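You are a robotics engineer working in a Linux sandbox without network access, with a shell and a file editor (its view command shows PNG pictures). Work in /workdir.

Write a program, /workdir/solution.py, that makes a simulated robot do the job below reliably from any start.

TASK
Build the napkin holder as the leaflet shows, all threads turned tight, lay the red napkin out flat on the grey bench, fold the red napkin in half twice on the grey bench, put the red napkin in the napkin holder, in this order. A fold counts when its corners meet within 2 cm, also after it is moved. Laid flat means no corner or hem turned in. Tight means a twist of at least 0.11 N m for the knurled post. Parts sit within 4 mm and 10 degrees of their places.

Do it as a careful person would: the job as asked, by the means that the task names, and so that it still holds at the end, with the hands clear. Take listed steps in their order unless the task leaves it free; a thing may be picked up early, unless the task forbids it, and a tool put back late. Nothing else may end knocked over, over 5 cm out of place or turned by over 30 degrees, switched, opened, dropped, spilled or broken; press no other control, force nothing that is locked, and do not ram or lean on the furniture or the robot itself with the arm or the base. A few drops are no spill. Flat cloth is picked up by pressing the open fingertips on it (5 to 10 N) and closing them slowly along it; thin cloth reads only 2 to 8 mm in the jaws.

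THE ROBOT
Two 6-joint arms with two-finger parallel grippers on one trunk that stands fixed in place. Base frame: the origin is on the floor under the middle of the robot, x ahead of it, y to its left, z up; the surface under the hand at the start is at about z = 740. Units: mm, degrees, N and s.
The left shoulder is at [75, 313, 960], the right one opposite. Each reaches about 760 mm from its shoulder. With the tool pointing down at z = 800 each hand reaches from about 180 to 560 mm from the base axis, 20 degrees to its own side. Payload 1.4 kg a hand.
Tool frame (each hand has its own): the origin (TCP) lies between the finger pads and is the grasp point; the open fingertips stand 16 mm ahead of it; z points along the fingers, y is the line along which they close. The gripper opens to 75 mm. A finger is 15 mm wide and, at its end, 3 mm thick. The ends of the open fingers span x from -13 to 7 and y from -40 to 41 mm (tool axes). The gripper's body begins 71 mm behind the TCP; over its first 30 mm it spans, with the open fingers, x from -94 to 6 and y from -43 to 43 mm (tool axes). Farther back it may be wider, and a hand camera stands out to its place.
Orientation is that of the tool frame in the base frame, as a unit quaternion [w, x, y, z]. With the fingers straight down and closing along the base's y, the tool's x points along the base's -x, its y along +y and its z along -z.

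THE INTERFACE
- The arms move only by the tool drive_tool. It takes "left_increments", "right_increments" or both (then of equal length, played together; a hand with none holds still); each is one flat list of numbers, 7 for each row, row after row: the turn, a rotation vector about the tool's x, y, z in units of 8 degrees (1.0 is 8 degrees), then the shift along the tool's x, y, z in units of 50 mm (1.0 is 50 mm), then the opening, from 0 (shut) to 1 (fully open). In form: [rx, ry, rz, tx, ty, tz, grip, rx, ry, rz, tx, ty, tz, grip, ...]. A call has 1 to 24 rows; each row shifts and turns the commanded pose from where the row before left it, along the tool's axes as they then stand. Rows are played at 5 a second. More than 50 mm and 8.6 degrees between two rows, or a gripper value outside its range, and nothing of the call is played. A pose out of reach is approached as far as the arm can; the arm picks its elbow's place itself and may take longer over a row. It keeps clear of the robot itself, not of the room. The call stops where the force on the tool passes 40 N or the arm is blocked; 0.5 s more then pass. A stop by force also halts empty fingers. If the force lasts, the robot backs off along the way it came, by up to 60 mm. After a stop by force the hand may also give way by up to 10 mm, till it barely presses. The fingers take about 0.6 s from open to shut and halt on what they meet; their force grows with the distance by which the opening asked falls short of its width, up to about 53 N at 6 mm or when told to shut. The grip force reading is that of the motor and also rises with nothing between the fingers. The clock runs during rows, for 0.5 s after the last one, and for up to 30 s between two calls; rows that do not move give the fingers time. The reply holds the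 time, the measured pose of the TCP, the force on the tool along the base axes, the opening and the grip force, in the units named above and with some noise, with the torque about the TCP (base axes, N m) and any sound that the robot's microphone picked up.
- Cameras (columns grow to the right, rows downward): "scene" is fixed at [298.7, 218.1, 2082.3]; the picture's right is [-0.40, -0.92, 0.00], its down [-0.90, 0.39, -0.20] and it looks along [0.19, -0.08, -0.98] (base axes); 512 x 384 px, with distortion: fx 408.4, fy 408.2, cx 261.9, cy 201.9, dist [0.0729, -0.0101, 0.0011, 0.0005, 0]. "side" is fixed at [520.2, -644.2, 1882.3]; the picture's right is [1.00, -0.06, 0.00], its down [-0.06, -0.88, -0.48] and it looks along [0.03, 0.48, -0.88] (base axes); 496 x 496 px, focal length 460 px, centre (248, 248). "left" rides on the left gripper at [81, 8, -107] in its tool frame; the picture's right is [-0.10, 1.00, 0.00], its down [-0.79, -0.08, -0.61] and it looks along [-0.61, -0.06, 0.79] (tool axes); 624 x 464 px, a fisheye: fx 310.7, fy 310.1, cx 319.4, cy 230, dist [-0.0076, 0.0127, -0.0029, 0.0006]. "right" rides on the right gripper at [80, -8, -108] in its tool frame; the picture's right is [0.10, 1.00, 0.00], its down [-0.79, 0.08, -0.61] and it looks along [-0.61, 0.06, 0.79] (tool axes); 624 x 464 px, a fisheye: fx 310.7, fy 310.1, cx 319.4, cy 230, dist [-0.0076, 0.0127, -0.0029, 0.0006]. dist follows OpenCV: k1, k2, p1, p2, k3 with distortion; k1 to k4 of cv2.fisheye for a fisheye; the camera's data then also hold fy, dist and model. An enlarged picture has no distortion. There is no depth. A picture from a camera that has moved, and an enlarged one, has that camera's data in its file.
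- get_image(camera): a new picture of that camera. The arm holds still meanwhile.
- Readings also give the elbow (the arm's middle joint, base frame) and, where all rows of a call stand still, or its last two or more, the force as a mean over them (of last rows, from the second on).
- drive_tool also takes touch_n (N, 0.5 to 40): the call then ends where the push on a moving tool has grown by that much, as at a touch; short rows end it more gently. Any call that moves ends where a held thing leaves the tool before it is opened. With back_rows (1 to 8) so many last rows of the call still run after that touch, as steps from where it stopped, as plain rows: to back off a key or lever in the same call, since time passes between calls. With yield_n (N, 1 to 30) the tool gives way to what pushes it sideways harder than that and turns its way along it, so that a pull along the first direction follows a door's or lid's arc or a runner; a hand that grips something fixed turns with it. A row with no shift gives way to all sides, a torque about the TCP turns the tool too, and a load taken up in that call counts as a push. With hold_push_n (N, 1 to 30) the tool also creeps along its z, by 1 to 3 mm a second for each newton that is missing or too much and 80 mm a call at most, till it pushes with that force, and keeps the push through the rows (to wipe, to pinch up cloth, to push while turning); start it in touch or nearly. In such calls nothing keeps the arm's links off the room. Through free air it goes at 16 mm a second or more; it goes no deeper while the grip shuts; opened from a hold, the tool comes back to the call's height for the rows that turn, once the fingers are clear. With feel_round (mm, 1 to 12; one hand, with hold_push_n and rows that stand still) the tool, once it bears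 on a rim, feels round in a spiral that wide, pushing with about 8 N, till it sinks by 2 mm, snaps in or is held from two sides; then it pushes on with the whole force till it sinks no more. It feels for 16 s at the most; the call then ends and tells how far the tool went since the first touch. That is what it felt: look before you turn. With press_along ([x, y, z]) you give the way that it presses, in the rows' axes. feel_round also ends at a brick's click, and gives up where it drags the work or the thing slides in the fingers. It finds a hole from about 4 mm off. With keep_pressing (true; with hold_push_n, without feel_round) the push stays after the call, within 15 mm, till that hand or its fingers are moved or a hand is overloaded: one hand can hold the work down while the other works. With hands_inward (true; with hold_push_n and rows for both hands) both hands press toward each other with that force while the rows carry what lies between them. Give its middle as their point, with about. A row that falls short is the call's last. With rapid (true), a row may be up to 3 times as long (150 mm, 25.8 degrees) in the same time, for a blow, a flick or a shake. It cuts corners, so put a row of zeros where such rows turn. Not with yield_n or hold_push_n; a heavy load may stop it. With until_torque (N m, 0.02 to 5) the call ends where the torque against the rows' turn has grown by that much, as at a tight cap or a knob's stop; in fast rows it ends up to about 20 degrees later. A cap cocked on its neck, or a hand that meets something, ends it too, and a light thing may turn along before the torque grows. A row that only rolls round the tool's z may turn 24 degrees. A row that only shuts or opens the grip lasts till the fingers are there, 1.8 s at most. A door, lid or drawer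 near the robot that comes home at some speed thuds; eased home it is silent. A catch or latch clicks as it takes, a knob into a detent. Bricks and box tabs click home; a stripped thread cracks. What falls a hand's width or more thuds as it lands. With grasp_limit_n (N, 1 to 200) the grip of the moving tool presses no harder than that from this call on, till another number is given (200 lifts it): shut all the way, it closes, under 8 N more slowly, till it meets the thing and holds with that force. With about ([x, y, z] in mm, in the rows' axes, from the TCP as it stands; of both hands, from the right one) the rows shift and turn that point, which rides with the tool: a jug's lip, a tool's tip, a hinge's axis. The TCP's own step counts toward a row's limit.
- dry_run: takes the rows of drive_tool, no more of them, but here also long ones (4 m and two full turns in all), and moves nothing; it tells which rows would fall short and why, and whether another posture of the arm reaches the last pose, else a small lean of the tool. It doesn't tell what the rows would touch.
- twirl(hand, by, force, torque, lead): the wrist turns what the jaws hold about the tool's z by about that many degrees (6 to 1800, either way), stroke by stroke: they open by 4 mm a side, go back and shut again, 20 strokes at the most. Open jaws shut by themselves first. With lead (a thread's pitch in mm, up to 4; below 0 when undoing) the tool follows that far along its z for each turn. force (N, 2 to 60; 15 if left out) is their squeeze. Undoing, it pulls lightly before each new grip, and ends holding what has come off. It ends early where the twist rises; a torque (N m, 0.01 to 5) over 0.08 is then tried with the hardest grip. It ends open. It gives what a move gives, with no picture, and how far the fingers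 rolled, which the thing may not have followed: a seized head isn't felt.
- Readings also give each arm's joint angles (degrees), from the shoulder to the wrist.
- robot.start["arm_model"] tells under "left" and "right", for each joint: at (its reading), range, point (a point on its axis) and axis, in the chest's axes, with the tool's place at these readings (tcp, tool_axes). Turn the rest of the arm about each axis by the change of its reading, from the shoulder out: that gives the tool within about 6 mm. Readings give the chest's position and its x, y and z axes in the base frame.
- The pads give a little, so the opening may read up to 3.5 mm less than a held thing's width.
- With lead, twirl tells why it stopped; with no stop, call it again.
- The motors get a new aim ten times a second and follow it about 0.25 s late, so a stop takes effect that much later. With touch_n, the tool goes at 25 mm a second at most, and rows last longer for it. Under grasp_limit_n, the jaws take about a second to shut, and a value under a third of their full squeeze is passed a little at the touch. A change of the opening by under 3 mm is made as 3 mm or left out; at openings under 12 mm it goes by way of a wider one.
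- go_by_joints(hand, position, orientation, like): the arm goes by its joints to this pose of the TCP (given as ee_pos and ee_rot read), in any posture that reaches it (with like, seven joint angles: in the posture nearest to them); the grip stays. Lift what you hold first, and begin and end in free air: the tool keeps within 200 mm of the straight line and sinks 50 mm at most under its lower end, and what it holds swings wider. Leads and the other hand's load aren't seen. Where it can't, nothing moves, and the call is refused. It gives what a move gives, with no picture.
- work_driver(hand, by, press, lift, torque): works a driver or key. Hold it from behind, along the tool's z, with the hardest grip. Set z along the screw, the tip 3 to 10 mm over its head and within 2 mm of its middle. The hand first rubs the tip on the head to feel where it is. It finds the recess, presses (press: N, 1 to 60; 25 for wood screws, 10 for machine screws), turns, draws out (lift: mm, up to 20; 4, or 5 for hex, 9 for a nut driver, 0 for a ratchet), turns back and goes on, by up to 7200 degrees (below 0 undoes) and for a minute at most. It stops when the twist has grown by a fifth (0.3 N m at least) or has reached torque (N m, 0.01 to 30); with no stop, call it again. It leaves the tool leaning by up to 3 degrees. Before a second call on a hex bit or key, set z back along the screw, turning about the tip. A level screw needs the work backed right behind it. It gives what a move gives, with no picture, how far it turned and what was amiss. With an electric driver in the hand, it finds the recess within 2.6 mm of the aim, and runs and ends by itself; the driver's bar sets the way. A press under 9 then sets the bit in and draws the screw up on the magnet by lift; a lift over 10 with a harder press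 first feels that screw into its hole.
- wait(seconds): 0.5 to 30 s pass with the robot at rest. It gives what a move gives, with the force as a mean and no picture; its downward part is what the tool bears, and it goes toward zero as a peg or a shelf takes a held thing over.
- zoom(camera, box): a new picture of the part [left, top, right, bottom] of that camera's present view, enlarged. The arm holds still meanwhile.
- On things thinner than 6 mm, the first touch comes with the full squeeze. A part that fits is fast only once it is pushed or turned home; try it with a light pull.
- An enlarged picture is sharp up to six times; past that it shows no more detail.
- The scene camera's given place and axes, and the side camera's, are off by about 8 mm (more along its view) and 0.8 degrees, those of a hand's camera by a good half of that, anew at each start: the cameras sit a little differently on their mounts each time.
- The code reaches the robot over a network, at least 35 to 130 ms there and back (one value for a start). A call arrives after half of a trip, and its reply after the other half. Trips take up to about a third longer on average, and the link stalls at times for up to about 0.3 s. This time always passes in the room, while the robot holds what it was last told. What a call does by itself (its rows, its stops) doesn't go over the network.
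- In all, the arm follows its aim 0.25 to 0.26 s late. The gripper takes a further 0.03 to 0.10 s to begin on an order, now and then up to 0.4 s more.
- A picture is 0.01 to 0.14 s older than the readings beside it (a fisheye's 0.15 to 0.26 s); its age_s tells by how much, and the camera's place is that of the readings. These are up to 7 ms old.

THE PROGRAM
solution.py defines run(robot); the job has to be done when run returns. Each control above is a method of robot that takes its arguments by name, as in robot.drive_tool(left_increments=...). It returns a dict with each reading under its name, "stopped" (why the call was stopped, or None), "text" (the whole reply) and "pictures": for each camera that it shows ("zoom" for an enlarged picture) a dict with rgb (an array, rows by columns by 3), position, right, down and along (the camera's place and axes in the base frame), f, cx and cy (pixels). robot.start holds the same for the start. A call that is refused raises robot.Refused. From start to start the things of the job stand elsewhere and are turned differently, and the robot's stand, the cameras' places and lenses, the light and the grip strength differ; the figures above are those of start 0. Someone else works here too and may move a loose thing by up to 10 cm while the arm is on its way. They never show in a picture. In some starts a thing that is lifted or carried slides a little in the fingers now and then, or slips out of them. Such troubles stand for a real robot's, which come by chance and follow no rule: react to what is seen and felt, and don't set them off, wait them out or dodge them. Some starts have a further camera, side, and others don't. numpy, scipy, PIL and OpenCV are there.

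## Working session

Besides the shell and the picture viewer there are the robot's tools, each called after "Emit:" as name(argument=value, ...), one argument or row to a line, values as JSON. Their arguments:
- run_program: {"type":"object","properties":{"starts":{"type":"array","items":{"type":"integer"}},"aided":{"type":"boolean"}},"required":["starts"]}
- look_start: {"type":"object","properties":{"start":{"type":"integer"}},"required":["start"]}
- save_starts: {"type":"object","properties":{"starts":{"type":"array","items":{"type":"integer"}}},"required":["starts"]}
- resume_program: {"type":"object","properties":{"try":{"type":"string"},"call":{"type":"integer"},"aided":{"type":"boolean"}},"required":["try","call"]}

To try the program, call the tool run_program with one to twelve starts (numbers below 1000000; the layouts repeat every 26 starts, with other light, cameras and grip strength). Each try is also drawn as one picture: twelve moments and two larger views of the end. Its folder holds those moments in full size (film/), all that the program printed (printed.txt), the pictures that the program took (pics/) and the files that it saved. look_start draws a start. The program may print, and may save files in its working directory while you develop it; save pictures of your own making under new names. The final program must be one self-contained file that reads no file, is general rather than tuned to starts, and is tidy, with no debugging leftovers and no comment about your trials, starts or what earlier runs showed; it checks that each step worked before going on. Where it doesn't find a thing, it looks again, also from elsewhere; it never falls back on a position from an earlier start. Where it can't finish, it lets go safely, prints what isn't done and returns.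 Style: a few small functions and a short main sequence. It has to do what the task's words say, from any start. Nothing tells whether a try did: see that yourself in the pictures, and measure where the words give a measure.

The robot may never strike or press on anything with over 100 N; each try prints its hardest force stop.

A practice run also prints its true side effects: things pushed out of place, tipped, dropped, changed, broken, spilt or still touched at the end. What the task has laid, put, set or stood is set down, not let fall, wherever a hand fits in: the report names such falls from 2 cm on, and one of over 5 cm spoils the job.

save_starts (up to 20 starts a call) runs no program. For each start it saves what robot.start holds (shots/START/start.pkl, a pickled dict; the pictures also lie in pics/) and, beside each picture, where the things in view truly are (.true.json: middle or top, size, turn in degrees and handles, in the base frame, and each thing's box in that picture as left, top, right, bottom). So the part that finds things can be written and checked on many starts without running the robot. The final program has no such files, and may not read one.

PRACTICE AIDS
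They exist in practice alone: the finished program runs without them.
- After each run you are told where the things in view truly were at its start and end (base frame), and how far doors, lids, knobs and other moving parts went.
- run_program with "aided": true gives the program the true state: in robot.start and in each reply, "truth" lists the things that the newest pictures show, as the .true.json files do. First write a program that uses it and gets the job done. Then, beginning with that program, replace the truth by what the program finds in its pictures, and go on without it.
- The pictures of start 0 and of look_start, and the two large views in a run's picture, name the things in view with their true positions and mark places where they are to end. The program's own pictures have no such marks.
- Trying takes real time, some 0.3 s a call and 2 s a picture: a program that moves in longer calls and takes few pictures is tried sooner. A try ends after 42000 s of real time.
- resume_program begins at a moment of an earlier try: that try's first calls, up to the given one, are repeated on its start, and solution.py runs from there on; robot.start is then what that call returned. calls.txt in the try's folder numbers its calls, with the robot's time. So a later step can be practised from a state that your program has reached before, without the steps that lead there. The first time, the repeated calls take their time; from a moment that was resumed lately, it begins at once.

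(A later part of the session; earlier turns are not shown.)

View /workdir/a.png

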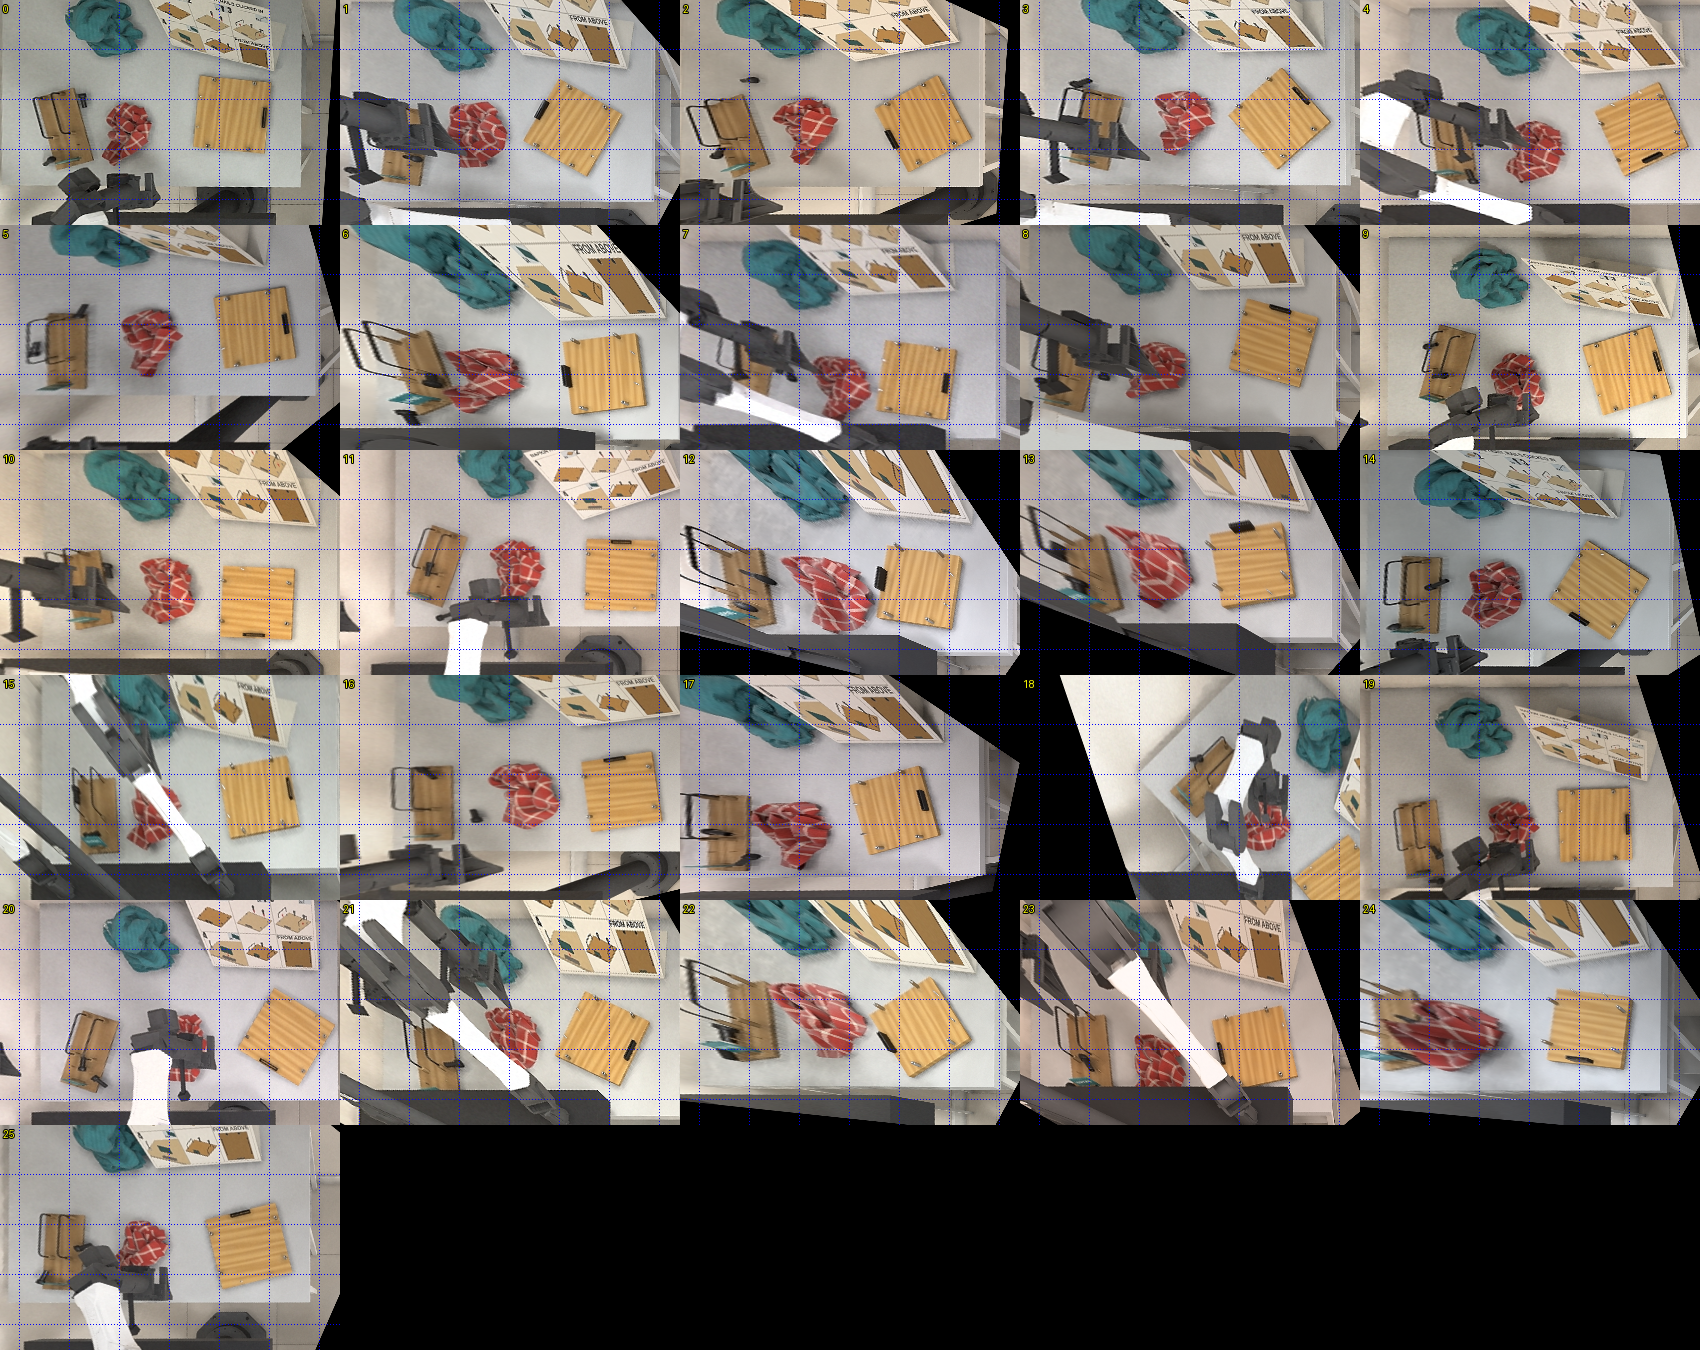

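```bash
cd /workdir; cat > src/i_drape.py <<'E'


# ---------------------------------------------------------------- carrying the napkin by a ridge
# A ridge's pose lies on the bench under its middle, with y along the ridge and x toward the cloth that trails.

FINGERTIPS = np.array([0.0, 0.0, FINGER_END])
LEANS = np.arange(0, 101, 2.5)


def within_reach(hand, tools, most=14.0, slack=5.0):
    """The tool poses, leaning outward about the fingertips as far as the reach needs, by `most` from one to the next."""
    tools = np.asarray(tools)
    tips = tools[:, :3, 3] + tools[:, :3, :3] @ FINGERTIPS
    axes = unit(np.cross((tips - shoulder(hand.side)) * [1, 1, 0], Z))

    def leant(leans):
        turns = Rotation.from_rotvec((axes * leans[..., None]).reshape(-1, 3), degrees=True).as_matrix()
        out = np.tile(tools, (len(leans), 1, 1, 1))
        out[..., :3, :3] = turns.reshape(len(leans), -1, 3, 3) @ tools[:, :3, :3]
        out[..., :3, 3] = tips - out[..., :3, :3] @ FINGERTIPS
        return out

    room = hand.slack(leant(LEANS[:, None]))
    need = LEANS[np.argmax(room >= np.minimum(slack, room.max(0)), 0)]
    order = np.arange(len(need))
    return leant((need - most * np.abs(order[:, None] - order)).max(1)[None])[0]


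def ridge_grips(place):
    """Tool poses in a ridge's frame that pinch it at a place along it."""
    return [shift(y=place) @ turn(X, lean) @ turn(Z, yaw) @ DOWN @ pose(-FINGERTIPS)
            for lean in (0, 10, -10, 20, -20, 30, -30) for yaw in (90, -90)]


def drape_stops(start, end, depth):
    """Ridge poses that lift cloth to hang `depth` long and bring it over its place, and those that then pull it out."""
    hang = end @ shift(depth + 20)
    lift = [start @ shift(z=0.5 * depth)] + [blend(start, hang, share) @ shift(z=depth + 25) @ turn(Y, -15 * share) for share in (0, 0.33, 0.67, 1)]
    pull = [end @ shift(x * depth + 5, 0, z * depth) @ turn(Y, -lead)
            for x, z, lead in ((1.08, 0.92, 15), (0.6, 0.81, 18), (0.23, 0.47, 22), (0.07, 0.21, 26), (-0.02, 0.06, 30))]
    return lift, pull


def plan_drape(room, start, end, span, depth):
    """For each hand the pinch and the poses that follow, chosen for reach and room; and the margin that is left."""
    lift, pull = drape_stops(start, end, depth)
    best = (-np.inf, None)
    for ends in ((1, -1), (-1, 1)):
        ways = []
        for hand, sign in zip(room.rig.hands, ends):
            ways.append([])
            for grip in ridge_grips(sign * span / 2):
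                pinch = start @ shift(z=CLOTH_Z - BENCH_Z) @ grip
                if hand.slack(pinch) > 3:
                    tools = np.r_[[pinch], within_reach(hand, [stop @ grip for stop in lift + pull])]
                    margin = min(hand.slack(tools).min(), room.clearance(hand, tools + 8 * (shift(z=1) - np.eye(4)), 40, other=False).min() - 2)
                    ways[-1].append((margin, tools))
        for (a, left), (b, right) in itertools.product(*ways):
            if min(a, b) > max(best[0], -10):
                margin = min(a, b, hands_apart(room.rig, left, right).min() - 10)
                if margin > best[0] + 0.3:
                    best = (margin, dict(zip(room.rig.hands, (left, right))))
    return best


def hands_apart(rig, lefts, rights, width=40.0):
    """The gap between the two arms, for pairs of tool poses."""
    gaps = []
    for tools in zip(lefts, rights):
        a, b = (arm_balls(hand, tool, width) for hand, tool in zip(rig.hands, tools))
        a, b = a[a[:, 3] > 7], b[b[:, 3] > 7]
        gaps.append((norm(a[:, None, :3] - b[:, :3]) - a[:, 3:] - b[:, 3]).min())
    return np.array(gaps)
E
python3 - <<'E'
s=open('/workdir/src/c_plan.py').read()
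s=s.replace("def arm_balls(hand, tool):","def arm_balls(hand, tool, width=None):").replace("place_balls(tool, hand_balls(hand.opening))","place_balls(tool, hand_balls(hand.opening if width is None else width))")
s=s.replace("def hand_balls(width):","@functools.lru_cache(64)\ndef hand_balls(width):")
open('/workdir/src/c_plan.py','w').write(s)
s=open('/workdir/src/a_geometry.py').read()
s=s.replace("import itertools","import functools\nimport itertools")
open('/workdir/src/a_geometry.py','w').write(s)
E
python3 build.py
cat >> dev/layouts.py <<'E'
class FakeRobot:
    def __init__(s,i): s.start=shot(i)
def true_room(i):
    T=layout(i); room=Room(FakeRobot(i)); g=lambda n,k='centre': [t for t in T[n] if k in t][0]
    b=g('grey bench','top'); room.bench=flat_pose(*b['top'][:2],b['yaw']+90)
    h=g('napkin holder'); room.holder=flat_pose(*h['centre'][:2],h['yaw']); b=g('rail board'); room.board=flat_pose(*b['centre'][:2],b['yaw'])
    room.T=T
    return room
def free_floor(room,points):
    """distance of bench points from holder, board and bench edges / far zone"""
    p=np.c_[points[...,:2].reshape(-1,2),np.full(points[...,0].size,745.)]
    d=[Block(room.holder,(HOLDER_HALF,HOLDER_HALF,99)).distance(p),Block(room.board,(*BOARD_HALF,99)).distance(p)]
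    x=carry(inv(room.bench),p)[:,0]+395
    return np.min(d+[x,490-x],0).reshape(points.shape[:-1])
E
cat > dev/drapes.py <<'E'
from layouts import *
import time
L=368
def edge(x0,x1,y):
    t=np.linspace(0,1,9); return np.array([(x0+(x1-x0)*a,s*y,0) for a in t for s in (1,-1)]+[(x,y*(2*a-1),0) for a in t for x in (x0,x1)])
for i in [int(a) for a in sys.argv[1:]]:
    room=true_room(i); t0=time.time()
    C=[flat_pose(x,y,a) for x in range(330,560,10) for y in range(-200,250,10) for a in (0,)]
    fl=np.array([free_floor(room,carry(c,edge(-L/2,L/2,L/2))).min() for c in C]); k=np.argmax(np.minimum(fl,15)-0.01*np.array([c[0,3] for c in C])); flat=C[k]
    out=[]
    for a in (30,45,60,75,90,-30,-45,-60,-75,-90):
        C=[flat_pose(x,y,a) for x in range(330,600,20) for y in range(-200,250,20)]
        f=np.array([free_floor(room,carry(c,edge(-L/4,L/4,L/2))).min() for c in C])
        order=np.argsort([-min(q,8)+0.02*norm(at(c)[:2]-(380,0)) for q,c in zip(f,C)])
        c=C[order[0]]; m1,_=plan_drape(room,flat,c@shift(-L/4),L-28,L/2)
        m2=max(plan_drape(room,c@turn(Z,s),flat_pose(420,flat[1,3],a+s)@shift(-L/4),L/2-28,L/2)[0] for s in (90,-90))
        out.append(f'{a}:{f[order[0]]:.0f}/{m1:.0f}/{m2:.0f}')
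    print(i,at(flat)[:2],'%.0f'%fl[k],' '.join(out),'%.0fs'%(time.time()-t0),flush=True)
E
(python3 dev/drapes.py 0 2 4 6 8 10 12 14 16 18 20 22 24 > /tmp/d0.txt & python3 dev/drapes.py 1 3 5 7 9 11 13 15 17 19 21 23 25 > /tmp/d1.txt; wait); sort -n /tmp/d0.txt /tmp/d1.txt
```

```text
0 [470. 110.] 17 30:9/6/-21 45:10/-0/2 60:12/1/6 75:15/-3/6 90:13/2/6 -30:10/2/-inf -45:19/6/-inf -60:10/6/3 -75:15/4/6 -90:13/3/6 4s
1 [410. 110.] 8 30:4/0/-22 45:8/-1/4 60:17/-3/6 75:17/2/6 90:9/2/5 -30:12/5/4 -45:12/5/5 -60:8/5/6 -75:11/5/5 -90:9/3/5 7s
2 [460.  90.] 17 30:14/6/-21 45:22/6/3 60:8/-1/5 75:8/4/6 90:13/3/6 -30:25/6/-32 -45:14/6/3 -60:12/6/5 -75:15/5/5 -90:13/3/6 6s
3 [460.  30.] 18 30:15/6/-24 45:21/5/4 60:12/6/5 75:15/5/6 90:13/3/6 -30:25/7/-17 -45:22/7/2 -60:12/6/5 -75:15/5/5 -90:13/5/6 7s
4 [410. -40.] 22 30:15/6/-1 45:12/6/5 60:22/6/6 75:25/5/6 90:23/4/6 -30:15/6/-18 -45:12/6/5 -60:22/6/6 -75:25/5/5 -90:23/4/6 9s
5 [510.  30.] 20 30:15/6/-27 45:12/6/-33 60:9/0/-inf 75:25/4/-inf 90:23/2/6 -30:15/6/-45 -45:12/6/-inf -60:22/6/-inf -75:25/4/-inf -90:23/3/6 3s
6 [360. -30.] 21 30:13/5/-1 45:10/6/5 60:12/5/5 75:15/5/5 90:33/4/6 -30:22/5/-3 -45:22/5/5 -60:12/5/5 -75:15/5/7 -90:33/4/6 10s
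7 [360. 100.] 19 30:14/5/-5 45:11/-0/5 60:12/2/6 75:15/1/5 90:12/3/6 -30:10/6/-1 -45:13/5/5 -60:10/5/6 -75:15/6/6 -90:12/4/6 9s
8 [410.  30.] 19 30:14/6/-16 45:12/6/5 60:22/6/5 75:25/5/6 90:23/4/6 -30:15/6/-1 -45:12/6/5 -60:22/6/5 -75:25/5/5 -90:23/4/6 9s
9 [360. -10.] 19 30:42/5/-1 45:22/5/5 60:12/5/5 75:15/5/6 90:33/4/5 -30:45/5/-2 -45:22/5/6 -60:12/5/5 -75:15/5/5 -90:33/4/5 10s
10 [410. -10.] 17 30:10/6/-10 45:12/6/5 60:22/6/6 75:25/5/6 90:23/4/5 -30:9/5/-15 -45:12/5/5 -60:22/5/5 -75:25/5/5 -90:23/4/5 10s
11 [510. -90.] 22 30:15/6/-30 45:12/6/-inf 60:22/6/-inf 75:25/4/-inf 90:23/1/6 -30:15/5/-29 -45:12/7/-inf -60:12/2/-inf -75:25/1/-inf -90:23/1/6 3s
12 [410.  80.] 19 30:10/3/-19 45:10/1/4 60:21/3/5 75:21/1/6 90:23/3/5 -30:9/6/-33 -45:9/5/4 -60:12/5/5 -75:17/6/6 -90:23/4/5 8s
13 [470.  80.] 3 30:3/4/-19 45:1/-1/3 60:10/-0/5 75:8/-4/5 90:11/-5/5 -30:8/2/-inf -45:8/6/-inf -60:12/6/3 -75:15/5/6 -90:11/3/5 4s
14 [410.  90.] 17 30:14/1/-21 45:10/-1/3 60:17/-0/5 75:19/4/5 90:18/3/6 -30:10/5/-2 -45:12/5/5 -60:17/6/5 -75:11/5/6 -90:18/4/6 9s
15 [460.  10.] 16 30:10/6/-23 45:18/7/0 60:12/6/5 75:15/5/5 90:13/5/5 -30:12/5/-19 -45:22/6/2 -60:12/6/5 -75:15/5/6 -90:13/5/5 7s
16 [510. -90.] 22 30:15/6/-30 45:12/6/-inf 60:22/6/-inf 75:25/4/-inf 90:23/1/6 -30:15/5/-29 -45:12/7/-inf -60:22/4/-inf -75:25/1/-inf -90:23/1/6 3s
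17 [410. 180.] 20 30:15/5/-14 45:9/4/4 60:17/-inf/5 75:22/-inf/6 90:12/-inf/6 -30:15/-0/-inf -45:12/1/-inf -60:14/-4/5 -75:20/-4/6 -90:12/-3/6 4s
19 [360.  80.] 15 30:18/5/-3 45:22/5/5 60:8/-1/5 75:8/-2/6 90:27/3/6 -30:19/5/-1 -45:11/5/5 -60:12/5/6 -75:15/5/6 -90:27/4/6 9s
21 [360. 230.] 16 30:9/3/-21 45:13/-6/5 60:12/-inf/5 75:15/-inf/5 90:33/-inf/6 -30:11/-inf/-5 -45:22/-inf/1 -60:12/-inf/-2 -75:15/1/4 -90:33/-2/6 6s
23 [360. 100.] 15 30:8/6/-21 45:8/5/6 60:15/-2/6 75:13/3/5 90:9/3/6 -30:9/-9/-8 -45:22/6/5 -60:12/5/6 -75:15/5/6 -90:9/4/6 9s
25 [510.  40.] 19 30:15/5/-25 45:12/6/-6 60:14/-2/-inf 75:25/4/-inf 90:23/2/6 -30:9/6/-42 -45:12/6/-inf -60:22/6/-inf -75:25/4/-inf -90:23/3/6 3sTraceback (most recent call last):
  File "/workdir/dev/drapes.py", line 7, in <module>
    room=true_room(i); t0=time.time()
  File "/workdir/dev/layouts.py", line 18, in true_room
    h=g('napkin holder'); room.holder=flat_pose(*h['centre'][:2],h['yaw']); b=g('rail board'); room.board=flat_pose(*b['centre'][:2],b['yaw'])
                                                                              ~^^^^^^^^^^^^^^
  File "/workdir/dev/layouts.py", line 16, in <lambda>
    T=layout(i); room=Room(FakeRobot(i)); g=lambda n,k='centre': [t for t in T[n] if k in t][0]
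                                                                             ~^^^
KeyError: 'rail board'
```

```bash
cd /workdir; cat >> tests/common.py <<'E'
def drape(room, plan, name, opening=40):
    rig = room.rig
    if not all(pinches(room, {h: t[0] for h, t in plan.items()}, opening, 12)): return False
    sweep(rig, {h: t[1:6] for h, t in plan.items()}, 40); rig.update(robot_of(rig).wait(seconds=1)); tc = corners(room, 'hang'); sidez(room, name + 'side', np.r_[tc, [at(h.pose) for h in plan]])
    sweep(rig, {h: t[6:7] for h, t in plan.items()})
    r = rig.drive({h: [(p, 0) for p in t[7:10]] for h, t in plan.items()}, rapid=True)
    sweep(rig, {h: t[10:] for h, t in plan.items()}); corners(room, f'down {r} {[h.width for h in plan]}')
    rig.drive({h: [(h.aim, 14), (h.aim @ shift(z=-15), 22), (h.aim @ shift(z=-40), 22)] for h in plan})
    sweep(rig, {h: [moved(h.aim, 40 * Z)] for h in plan})
    return True
def robot_of(rig): return rig.robot
def tell(plan):
    say([(h.name, at(t[0])[:2].round().tolist(), round(heading(t[0][:3, 0])), [round(float(np.degrees(np.arccos(-p[2, 2])))) for p in t[[0, 5, -1]]], round(float(h.slack(t).min()))) for h, t in plan.items()])
E
cat > tests/fold3.py <<'E'
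@guard
def run(robot):
    room, _ = restore(robot, '030_start2', 334); rig = room.rig
    R, L = rig.right, rig.left
    front, yc = lane(room); tc = corners(room)[:, :2]
    e = unit(tc[0] + tc[3] - tc[1] - tc[2]); flat = flat_pose(*tc.mean(0), heading(e) - 90)
    m, plan = plan_drape(room, flat, flat_pose(front + 200, 40, -90) @ shift(-92), 340, 184); say(m); tell(plan)
    if not drape(room, plan, 'f1'): return
    tc = report(room, 'fold1'); say(gaps(tc)); tc = tc[:, :2]
    c = see(room); rect = cv2.minAreaRect(np.float32(c.outline)); say(rect)
    a = rect[2] + (0 if rect[1][0] > rect[1][1] else 90); strip = flat_pose(*rect[0], (a + 90) % 180 - 90)
    m, plan = plan_drape(room, strip, flat_pose(front + 40, 40, 0), min(rect[1]) - 28, 184); say(m); tell(plan)
    if not drape(room, plan, 'f2', 44): return
    tc = report(room, 'fold2'); say(gaps(tc))
E
python3 build.py tests/common.py tests/fold3.py
```

```text
(no output)
```

Emit:
resume_program(
  try="030_start2",
  call=334,
  aided=true,
)

```text
start 2: the program ran to its end; ended at 480 s after 1 calls; force stops 0; side effects: none; picture: runs/036_start2/film.png
truly, at the start (base frame, mm): napkin holder middle [501.0, -301.0, 752.0], turned -152.0 degrees; name plate middle [334.0, 392.0, 769.0], turned -69.0 degrees; wire rail middle [491.0, 491.0, 778.0], turned -69.0 degrees; knurled post middle [388.0, 492.0, 757.0], turned -115.0 degrees; wire rail middle [517.0, 426.0, 778.0], turned -69.0 degrees; knurled post middle [673.0, 387.0, 751.0], turned 4.0 degrees; red napkin middle [492.0, 147.0, 760.0], its own corners [[519.0, 202.0, 741.0], [597.0, 111.0, 741.0], [521.0, 47.0, 741.0], [347.0, 227.0, 741.0]], 24% lying open; grey bench top [648.0, 80.0, 740.0], turned -90.0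 degrees; napkin holder top [501.0, -301.0, 752.0], turned -152.0 degrees; rail board middle [453.0, 439.0, 755.0], turned -69.0 degrees
truly, at the end (base frame, mm): napkin holder middle [501.0, -301.0, 752.0], turned -152.0 degrees; name plate middle [334.0, 392.0, 769.0], turned -69.0 degrees; wire rail middle [491.0, 491.0, 778.0], turned -69.0 degrees; knurled post middle [388.0, 492.0, 757.0], turned -115.0 degrees; wire rail middle [517.0, 426.0, 778.0], turned -69.0 degrees; knurled post middle [673.0, 387.0, 751.0], turned 4.0 degrees; red napkin middle [436.0, 103.0, 741.0], its own corners [[254.0, 293.0, 741.0], [249.0, -80.0, 741.0], [615.0, -84.0, 741.0], [619.0, 285.0, 742.0]], 99% lying open; grey bench top [648.0, 80.0, 740.0], turned -90.0 degrees; napkin holder top [501.0, -301.0, 752.0], turned -152.0 degrees; rail board middle [453.0, 439.0, 755.0], turned -69.0 degrees
 0.99 [[247, 303, 741], [242, -70, 741], [608, -74, 741], [612, 295, 742]]
EXC TypeError('list indices must be integers or slices, not tuple') ['run:1295', 'run:1441', 'plan_drape:1190', 'within_reach:1158']
```

```bash
cd /workdir; dev/m.sh 036_start2 4 420 f1side fold1@ f2side fold2@; grep -n "checkpoint\|stopped" runs/036_start2/log.txt
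```

```text
(no output)
```

View /workdir/a.png

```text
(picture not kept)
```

```bash
cd /workdir; cp tests/common.py tests/common_old.py; python3 - <<'E'
import ast
src=open('/workdir/tests/common.py').read(); tree=ast.parse(src); last={}
for n in tree.body:
    name=n.name if isinstance(n,ast.FunctionDef) else n.targets[0].id
    last[name]=ast.get_source_segment(src,n)
drop={'pinch2','best_pinch','LEANS','leaned','glide','touch','rub','spread','lean_path'}
open('/workdir/tests/common.py','w').write('\n'.join(v for k,v in last.items() if k not in drop)+'\n')
E
python3 build.py tests/common.py tests/fold3.py
```

```text
(no output)
```

Emit:
resume_program(
  try="030_start2",
  call=334,
  aided=true,
)

```text
start 2: the program ran to its end; ended at 510 s after 20 calls; force stops 1, the hardest at 40 N; side effects: none; picture: runs/037_start2/film.png
truly, at the start (base frame, mm): napkin holder middle [501.0, -301.0, 752.0], turned -152.0 degrees; name plate middle [334.0, 392.0, 769.0], turned -69.0 degrees; wire rail middle [491.0, 491.0, 778.0], turned -69.0 degrees; knurled post middle [388.0, 492.0, 757.0], turned -115.0 degrees; wire rail middle [517.0, 426.0, 778.0], turned -69.0 degrees; knurled post middle [673.0, 387.0, 751.0], turned 4.0 degrees; red napkin middle [492.0, 147.0, 760.0], its own corners [[519.0, 202.0, 741.0], [597.0, 111.0, 741.0], [521.0, 47.0, 741.0], [347.0, 227.0, 741.0]], 24% lying open; grey bench top [648.0, 80.0, 740.0], turned -90.0 degrees; napkin holder top [501.0, -301.0, 752.0], turned -152.0 degrees; rail board middle [453.0, 439.0, 755.0], turned -69.0 degrees
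truly, at the end (base frame, mm): napkin holder middle [501.0, -301.0, 752.0], turned -152.0 degrees; name plate middle [333.0, 394.0, 769.0], turned -69.0 degrees; wire rail middle [491.0, 493.0, 778.0], turned -69.0 degrees; knurled post middle [387.0, 494.0, 757.0], turned -105.0 degrees; wire rail middle [516.0, 428.0, 779.0], turned -69.0 degrees; knurled post middle [673.0, 387.0, 751.0], turned 4.0 degrees; red napkin middle [463.0, 61.0, 742.0], its own corners [[660.0, -1.0, 741.0], [287.0, -34.0, 741.0], [279.0, -41.0, 742.0], [649.0, -28.0, 743.0]], 52% lying open; grey bench top [648.0, 80.0, 740.0], turned -90.0 degrees; napkin holder top [501.0, -301.0, 752.0], turned -152.0 degrees; teal t-shirt middle [882.0, 250.0, 781.0], its own corners (two of the hem, then the upper outer ends) [[838.0, 114.0, 742.0], [863.0, 250.0, 741.0], [959.0, 164.0, 743.0], [803.0, 180.0, 741.0]], the middle of its top edge [891.0, 389.0, 749.0], 13% lying open; rail board middle [453.0, 441.0, 755.0], turned -69.0 degrees; leaflet middle [884.0, -216.0, 873.0], turned -79.0 degrees
 0.99 [[247, 303, 741], [242, -70, 741], [608, -74, 741], [612, 295, 742]]
3.665674730897422
[('left', [429.0, 291.0], -91, [30, 64, 44], 5), ('right', [425.0, -52.0], -91, [20, 10, 8], 5)]
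left [429. 291.] o 40 p 12 rock 0.0 w 1.8
right [425. -52.] o 40 p 12 rock 0.0 w 1.8
hang 0.11 [[648, -67, 802], [277, -63, 769], [275, -73, 770], [636, -75, 799]]
down out of reach [1.8, 1.8] 0.41 [[652, 8, 741], [279, -24, 741], [270, -30, 742], [640, -18, 743]]
EXC Failed('the right hand cannot reach [282. 133. 847.]') ['drape:1356', 'sweep:1067', 'drive:583', 'rows:513']
```

```bash
cd /workdir; cat > dev/short.py <<'E'
from util import *
for i,(n,a,r) in enumerate(calls(sys.argv[1])):
    if n=='drive_tool' and (len(sys.argv)>2 or r['stopped'] or 'reach' in r['text']): print(i,{k[0]:len(v)//7 for k,v in a.items() if 'incr' in k}, r['left_ee_pos'], r['right_ee_pos'], r['stopped'], [l[:200] for l in r['text'].split('\n') if 'reach' in l or 'short' in l])
E
python3 dev/short.py 037_start2 all; dev/m.sh 037_start2 3 500 f1side film/11* ; ls runs/037_start2/film
```

```text
2 {'l': 13} [441.1, 286.3, 790.3] [185.6, -487.0, 975.7] None []
3 {'l': 3} [435.6, 280.3, 783.9] [185.6, -487.0, 975.7] None []
4 {'r': 18} [435.4, 280.5, 783.7] [428.9, -45.5, 785.2] None []
5 {'l': 2, 'r': 2} [436.1, 279.1, 775.9] [428.9, -45.5, 761.6] None []
6 {'l': 1} [433.8, 271.7, 769.8] [428.5, -45.2, 762.6] stopped in row 1 (left hand): the force on the tool passed its limit at 40 N (the readings are from after the stop); the commanded pose is now the measured one []
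7 {'l': 1} [435.2, 274.3, 767.8] [428.4, -45.2, 762.3] None []
8 {'l': 5, 'r': 5} [432.4, 279.0, 751.1] [428.7, -42.3, 757.9] None []
9 {'l': 7, 'r': 7} [432.3, 278.4, 750.9] [427.7, -44.9, 757.8] None []
10 {'l': 6, 'r': 6} [437.5, 279.8, 781.2] [428.7, -46.6, 781.4] None []
11 {'l': 22, 'r': 22} [607.6, -76.9, 971.6] [286.5, -64.0, 959.6] None []
16 {'l': 2, 'r': 2} [609.7, -77.1, 930.1] [287.2, -63.7, 919.2] None []
17 {'l': 3, 'r': 3} [620.0, 81.4, 845.1] [286.3, 87.2, 847.1] None ['right hand out of reach, approached as far as the arm can: row 2 (row 2: the arm would meet the other arm; short by 13.0 mm and 0.0 degrees)']
18 {'l': 4, 'r': 4} [618.0, 96.8, 819.2] [279.8, 141.8, 772.9] None []
20 {'l': 3, 'r': 3} [613.4, 124.9, 843.8] [283.9, 142.5, 809.1] None []
00_479s.png
01_480s.png
02_480s.png
03_480s.png
04_480s.png
05_505s.png
06_505s.png
07_505s.png
08_505s.png
09_509s.png
10_509s.png
11_510s.png
```

```bash
cd /workdir; cat > dev/t1.py <<'E'
from layouts import *
room=true_room(2); rig=room.rig
for run in ('037_start2','034_start2'):
  for i,(n,a,r) in enumerate(calls(run)):
    if n=='drive_tool' and 'other arm' in r['text']:
        L,R=readpose(r,'left'),readpose(r,'right'); print(i,hands_apart(rig,[L],[R]))
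        a,b=arm_balls(rig.left,L,2),arm_balls(rig.right,R,2); d=norm(a[:,None,:3]-b[:,:3])-a[:,3:]-b[:,3]; k=np.unravel_index(d.argmin(),d.shape); print(len(a),k,a[k[0]],b[k[1]])
E
python3 dev/t1.py; python3 dev/mont.py a.png 3 1 runs/037_start2/film/05* runs/037_start2/film/09* runs/037_start2/f1side.png
```

```text
17 [30.24]
98 (np.int64(94), np.int64(97)) [ 372.81  227.55 1067.19   50.  ] [ 355.26   99.16 1080.2    50.  ]
4 [1.9]
98 (np.int64(87), np.int64(61)) [377.34 107.81 935.88  28.  ] [344.6   97.99 911.68  12.5 ]
5 [1.48]
98 (np.int64(87), np.int64(61)) [376.94 107.09 934.88  28.  ] [344.6   97.99 911.88  12.5 ]
```

View /workdir/a.png

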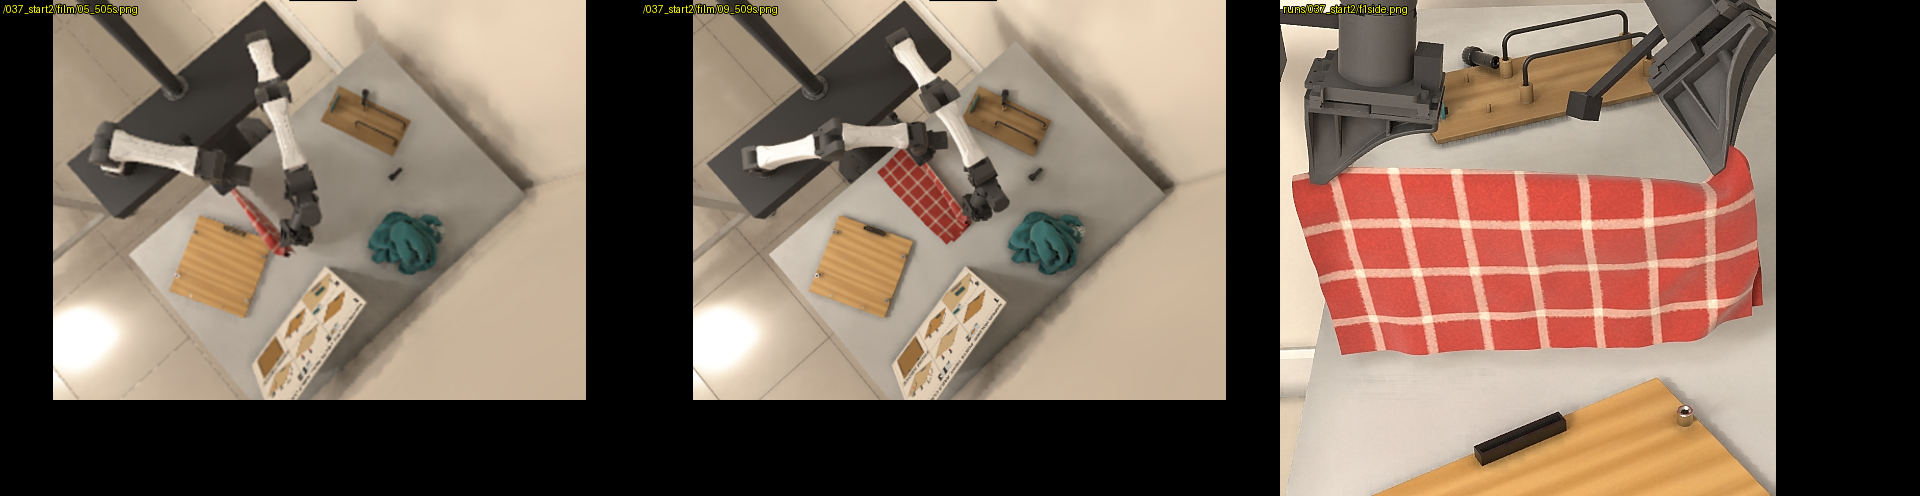

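```bash
cd /workdir
sed -i 's/np.full(10, 50.0)/np.full(10, 64.0)/' src/c_plan.py; cat tests/close.py; ls runs/008_start0 runs/008_start0/pics | head -80
```

```text
def run(robot):
    robot = _Log(robot)
    room = Room(robot); rig = room.rig
    cal = survey(room)
    checkpoint(room, 'survey', cal)
    H, B = room.holder, room.board
    R, L = rig.right, rig.left
    def shots(hand, name, p, r, dirs, dist=190):
        for i, d in enumerate(dirs):
            v = look_at(room, hand, p, dist, along=d, lowest=800)
            keep(v, f'{name}{i}w'); keep(rig.zoom(v, p + box((-r, r), (-r, r), (-r, r)) * 0.8), f'{name}{i}')
    dirs = (-Z, unit([1, 0, -0.7]), unit([0, -1, -0.7]))
    shots(R, 'stud', carry(H, (-60, 131, 15)), 18, dirs)
    shots(R, 'socket', carry(H, (-131, 81, 15)), 18, dirs)
    shots(R, 'slot', carry(H, (0, -130, 15)), 45, dirs)
    rest(room, R)
    d = at(B) - [476, 418, 740]
    shots(L, 'post', d + [347, 472, 757], 35, (-Z, unit([1, 0, -0.7]), unit([0, 1, -0.7]), unit([0.5, -1, -0.7])))
    shots(L, 'postb', d + [588, 343, 751], 35, (-Z, unit([1, 0, -0.7]), unit([0.3, 1, -0.7])))
    shots(L, 'plate', d + [352, 384, 769], 40, (-Z, unit([1, 0.3, -0.7]), unit([-1, -0.3, -0.7])))
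    shots(L, 'rail', d + [528, 433, 778], 90, (-Z, unit([1, 0.3, -0.7]), unit([-0.3, 1, -0.7])), 250)
    rest(room, L)
runs/008_start0:
calls.pkl
calls.txt
ck_59.pkl
film
film.png
pics
plate0.pk
plate0.png
plate0w.pk
plate0w.png
plate1.pk
plate1.png
plate1w.pk
plate1w.png
plate2.pk
plate2.png
plate2w.pk
plate2w.png
post0.pk
post0.png
post0w.pk
post0w.png
post1.pk
post1.png
post1w.pk
post1w.png
post2.pk
post2.png
post2w.pk
post2w.png
post3.pk
post3.png
post3w.pk
post3w.png
postb0.pk
postb0.png
postb0w.pk
postb0w.png
postb1.pk
postb1.png
postb1w.pk
postb1w.png
postb2.pk
postb2.png
postb2w.pk
postb2w.png
printed.txt
rail0.pk
rail0.png
rail0w.pk
rail0w.png
rail1.pk
rail1.png
rail1w.pk
rail1w.png
rail2.pk
rail2.png
rail2w.pk
rail2w.png
slot0.pk
slot0.png
slot0w.pk
slot0w.png
slot1.pk
slot1.png
slot1w.pk
slot1w.png
slot2.pk
slot2.png
slot2w.pk
slot2w.png
socket0.pk
socket0.png
socket0w.pk
socket0w.png
socket1.pk
socket1.png
socket1w.pk
socket1w.png
```

```bash
cd /workdir; dev/m.sh 008_start0 5 390 stud0 stud1 socket0 socket1 slot1 post0 post1 post2 post3 postb0 postb1 postb2 plate0 plate1 plate2 rail0 rail1 rail2 slot0 slot2
```

```text
(no output)
```

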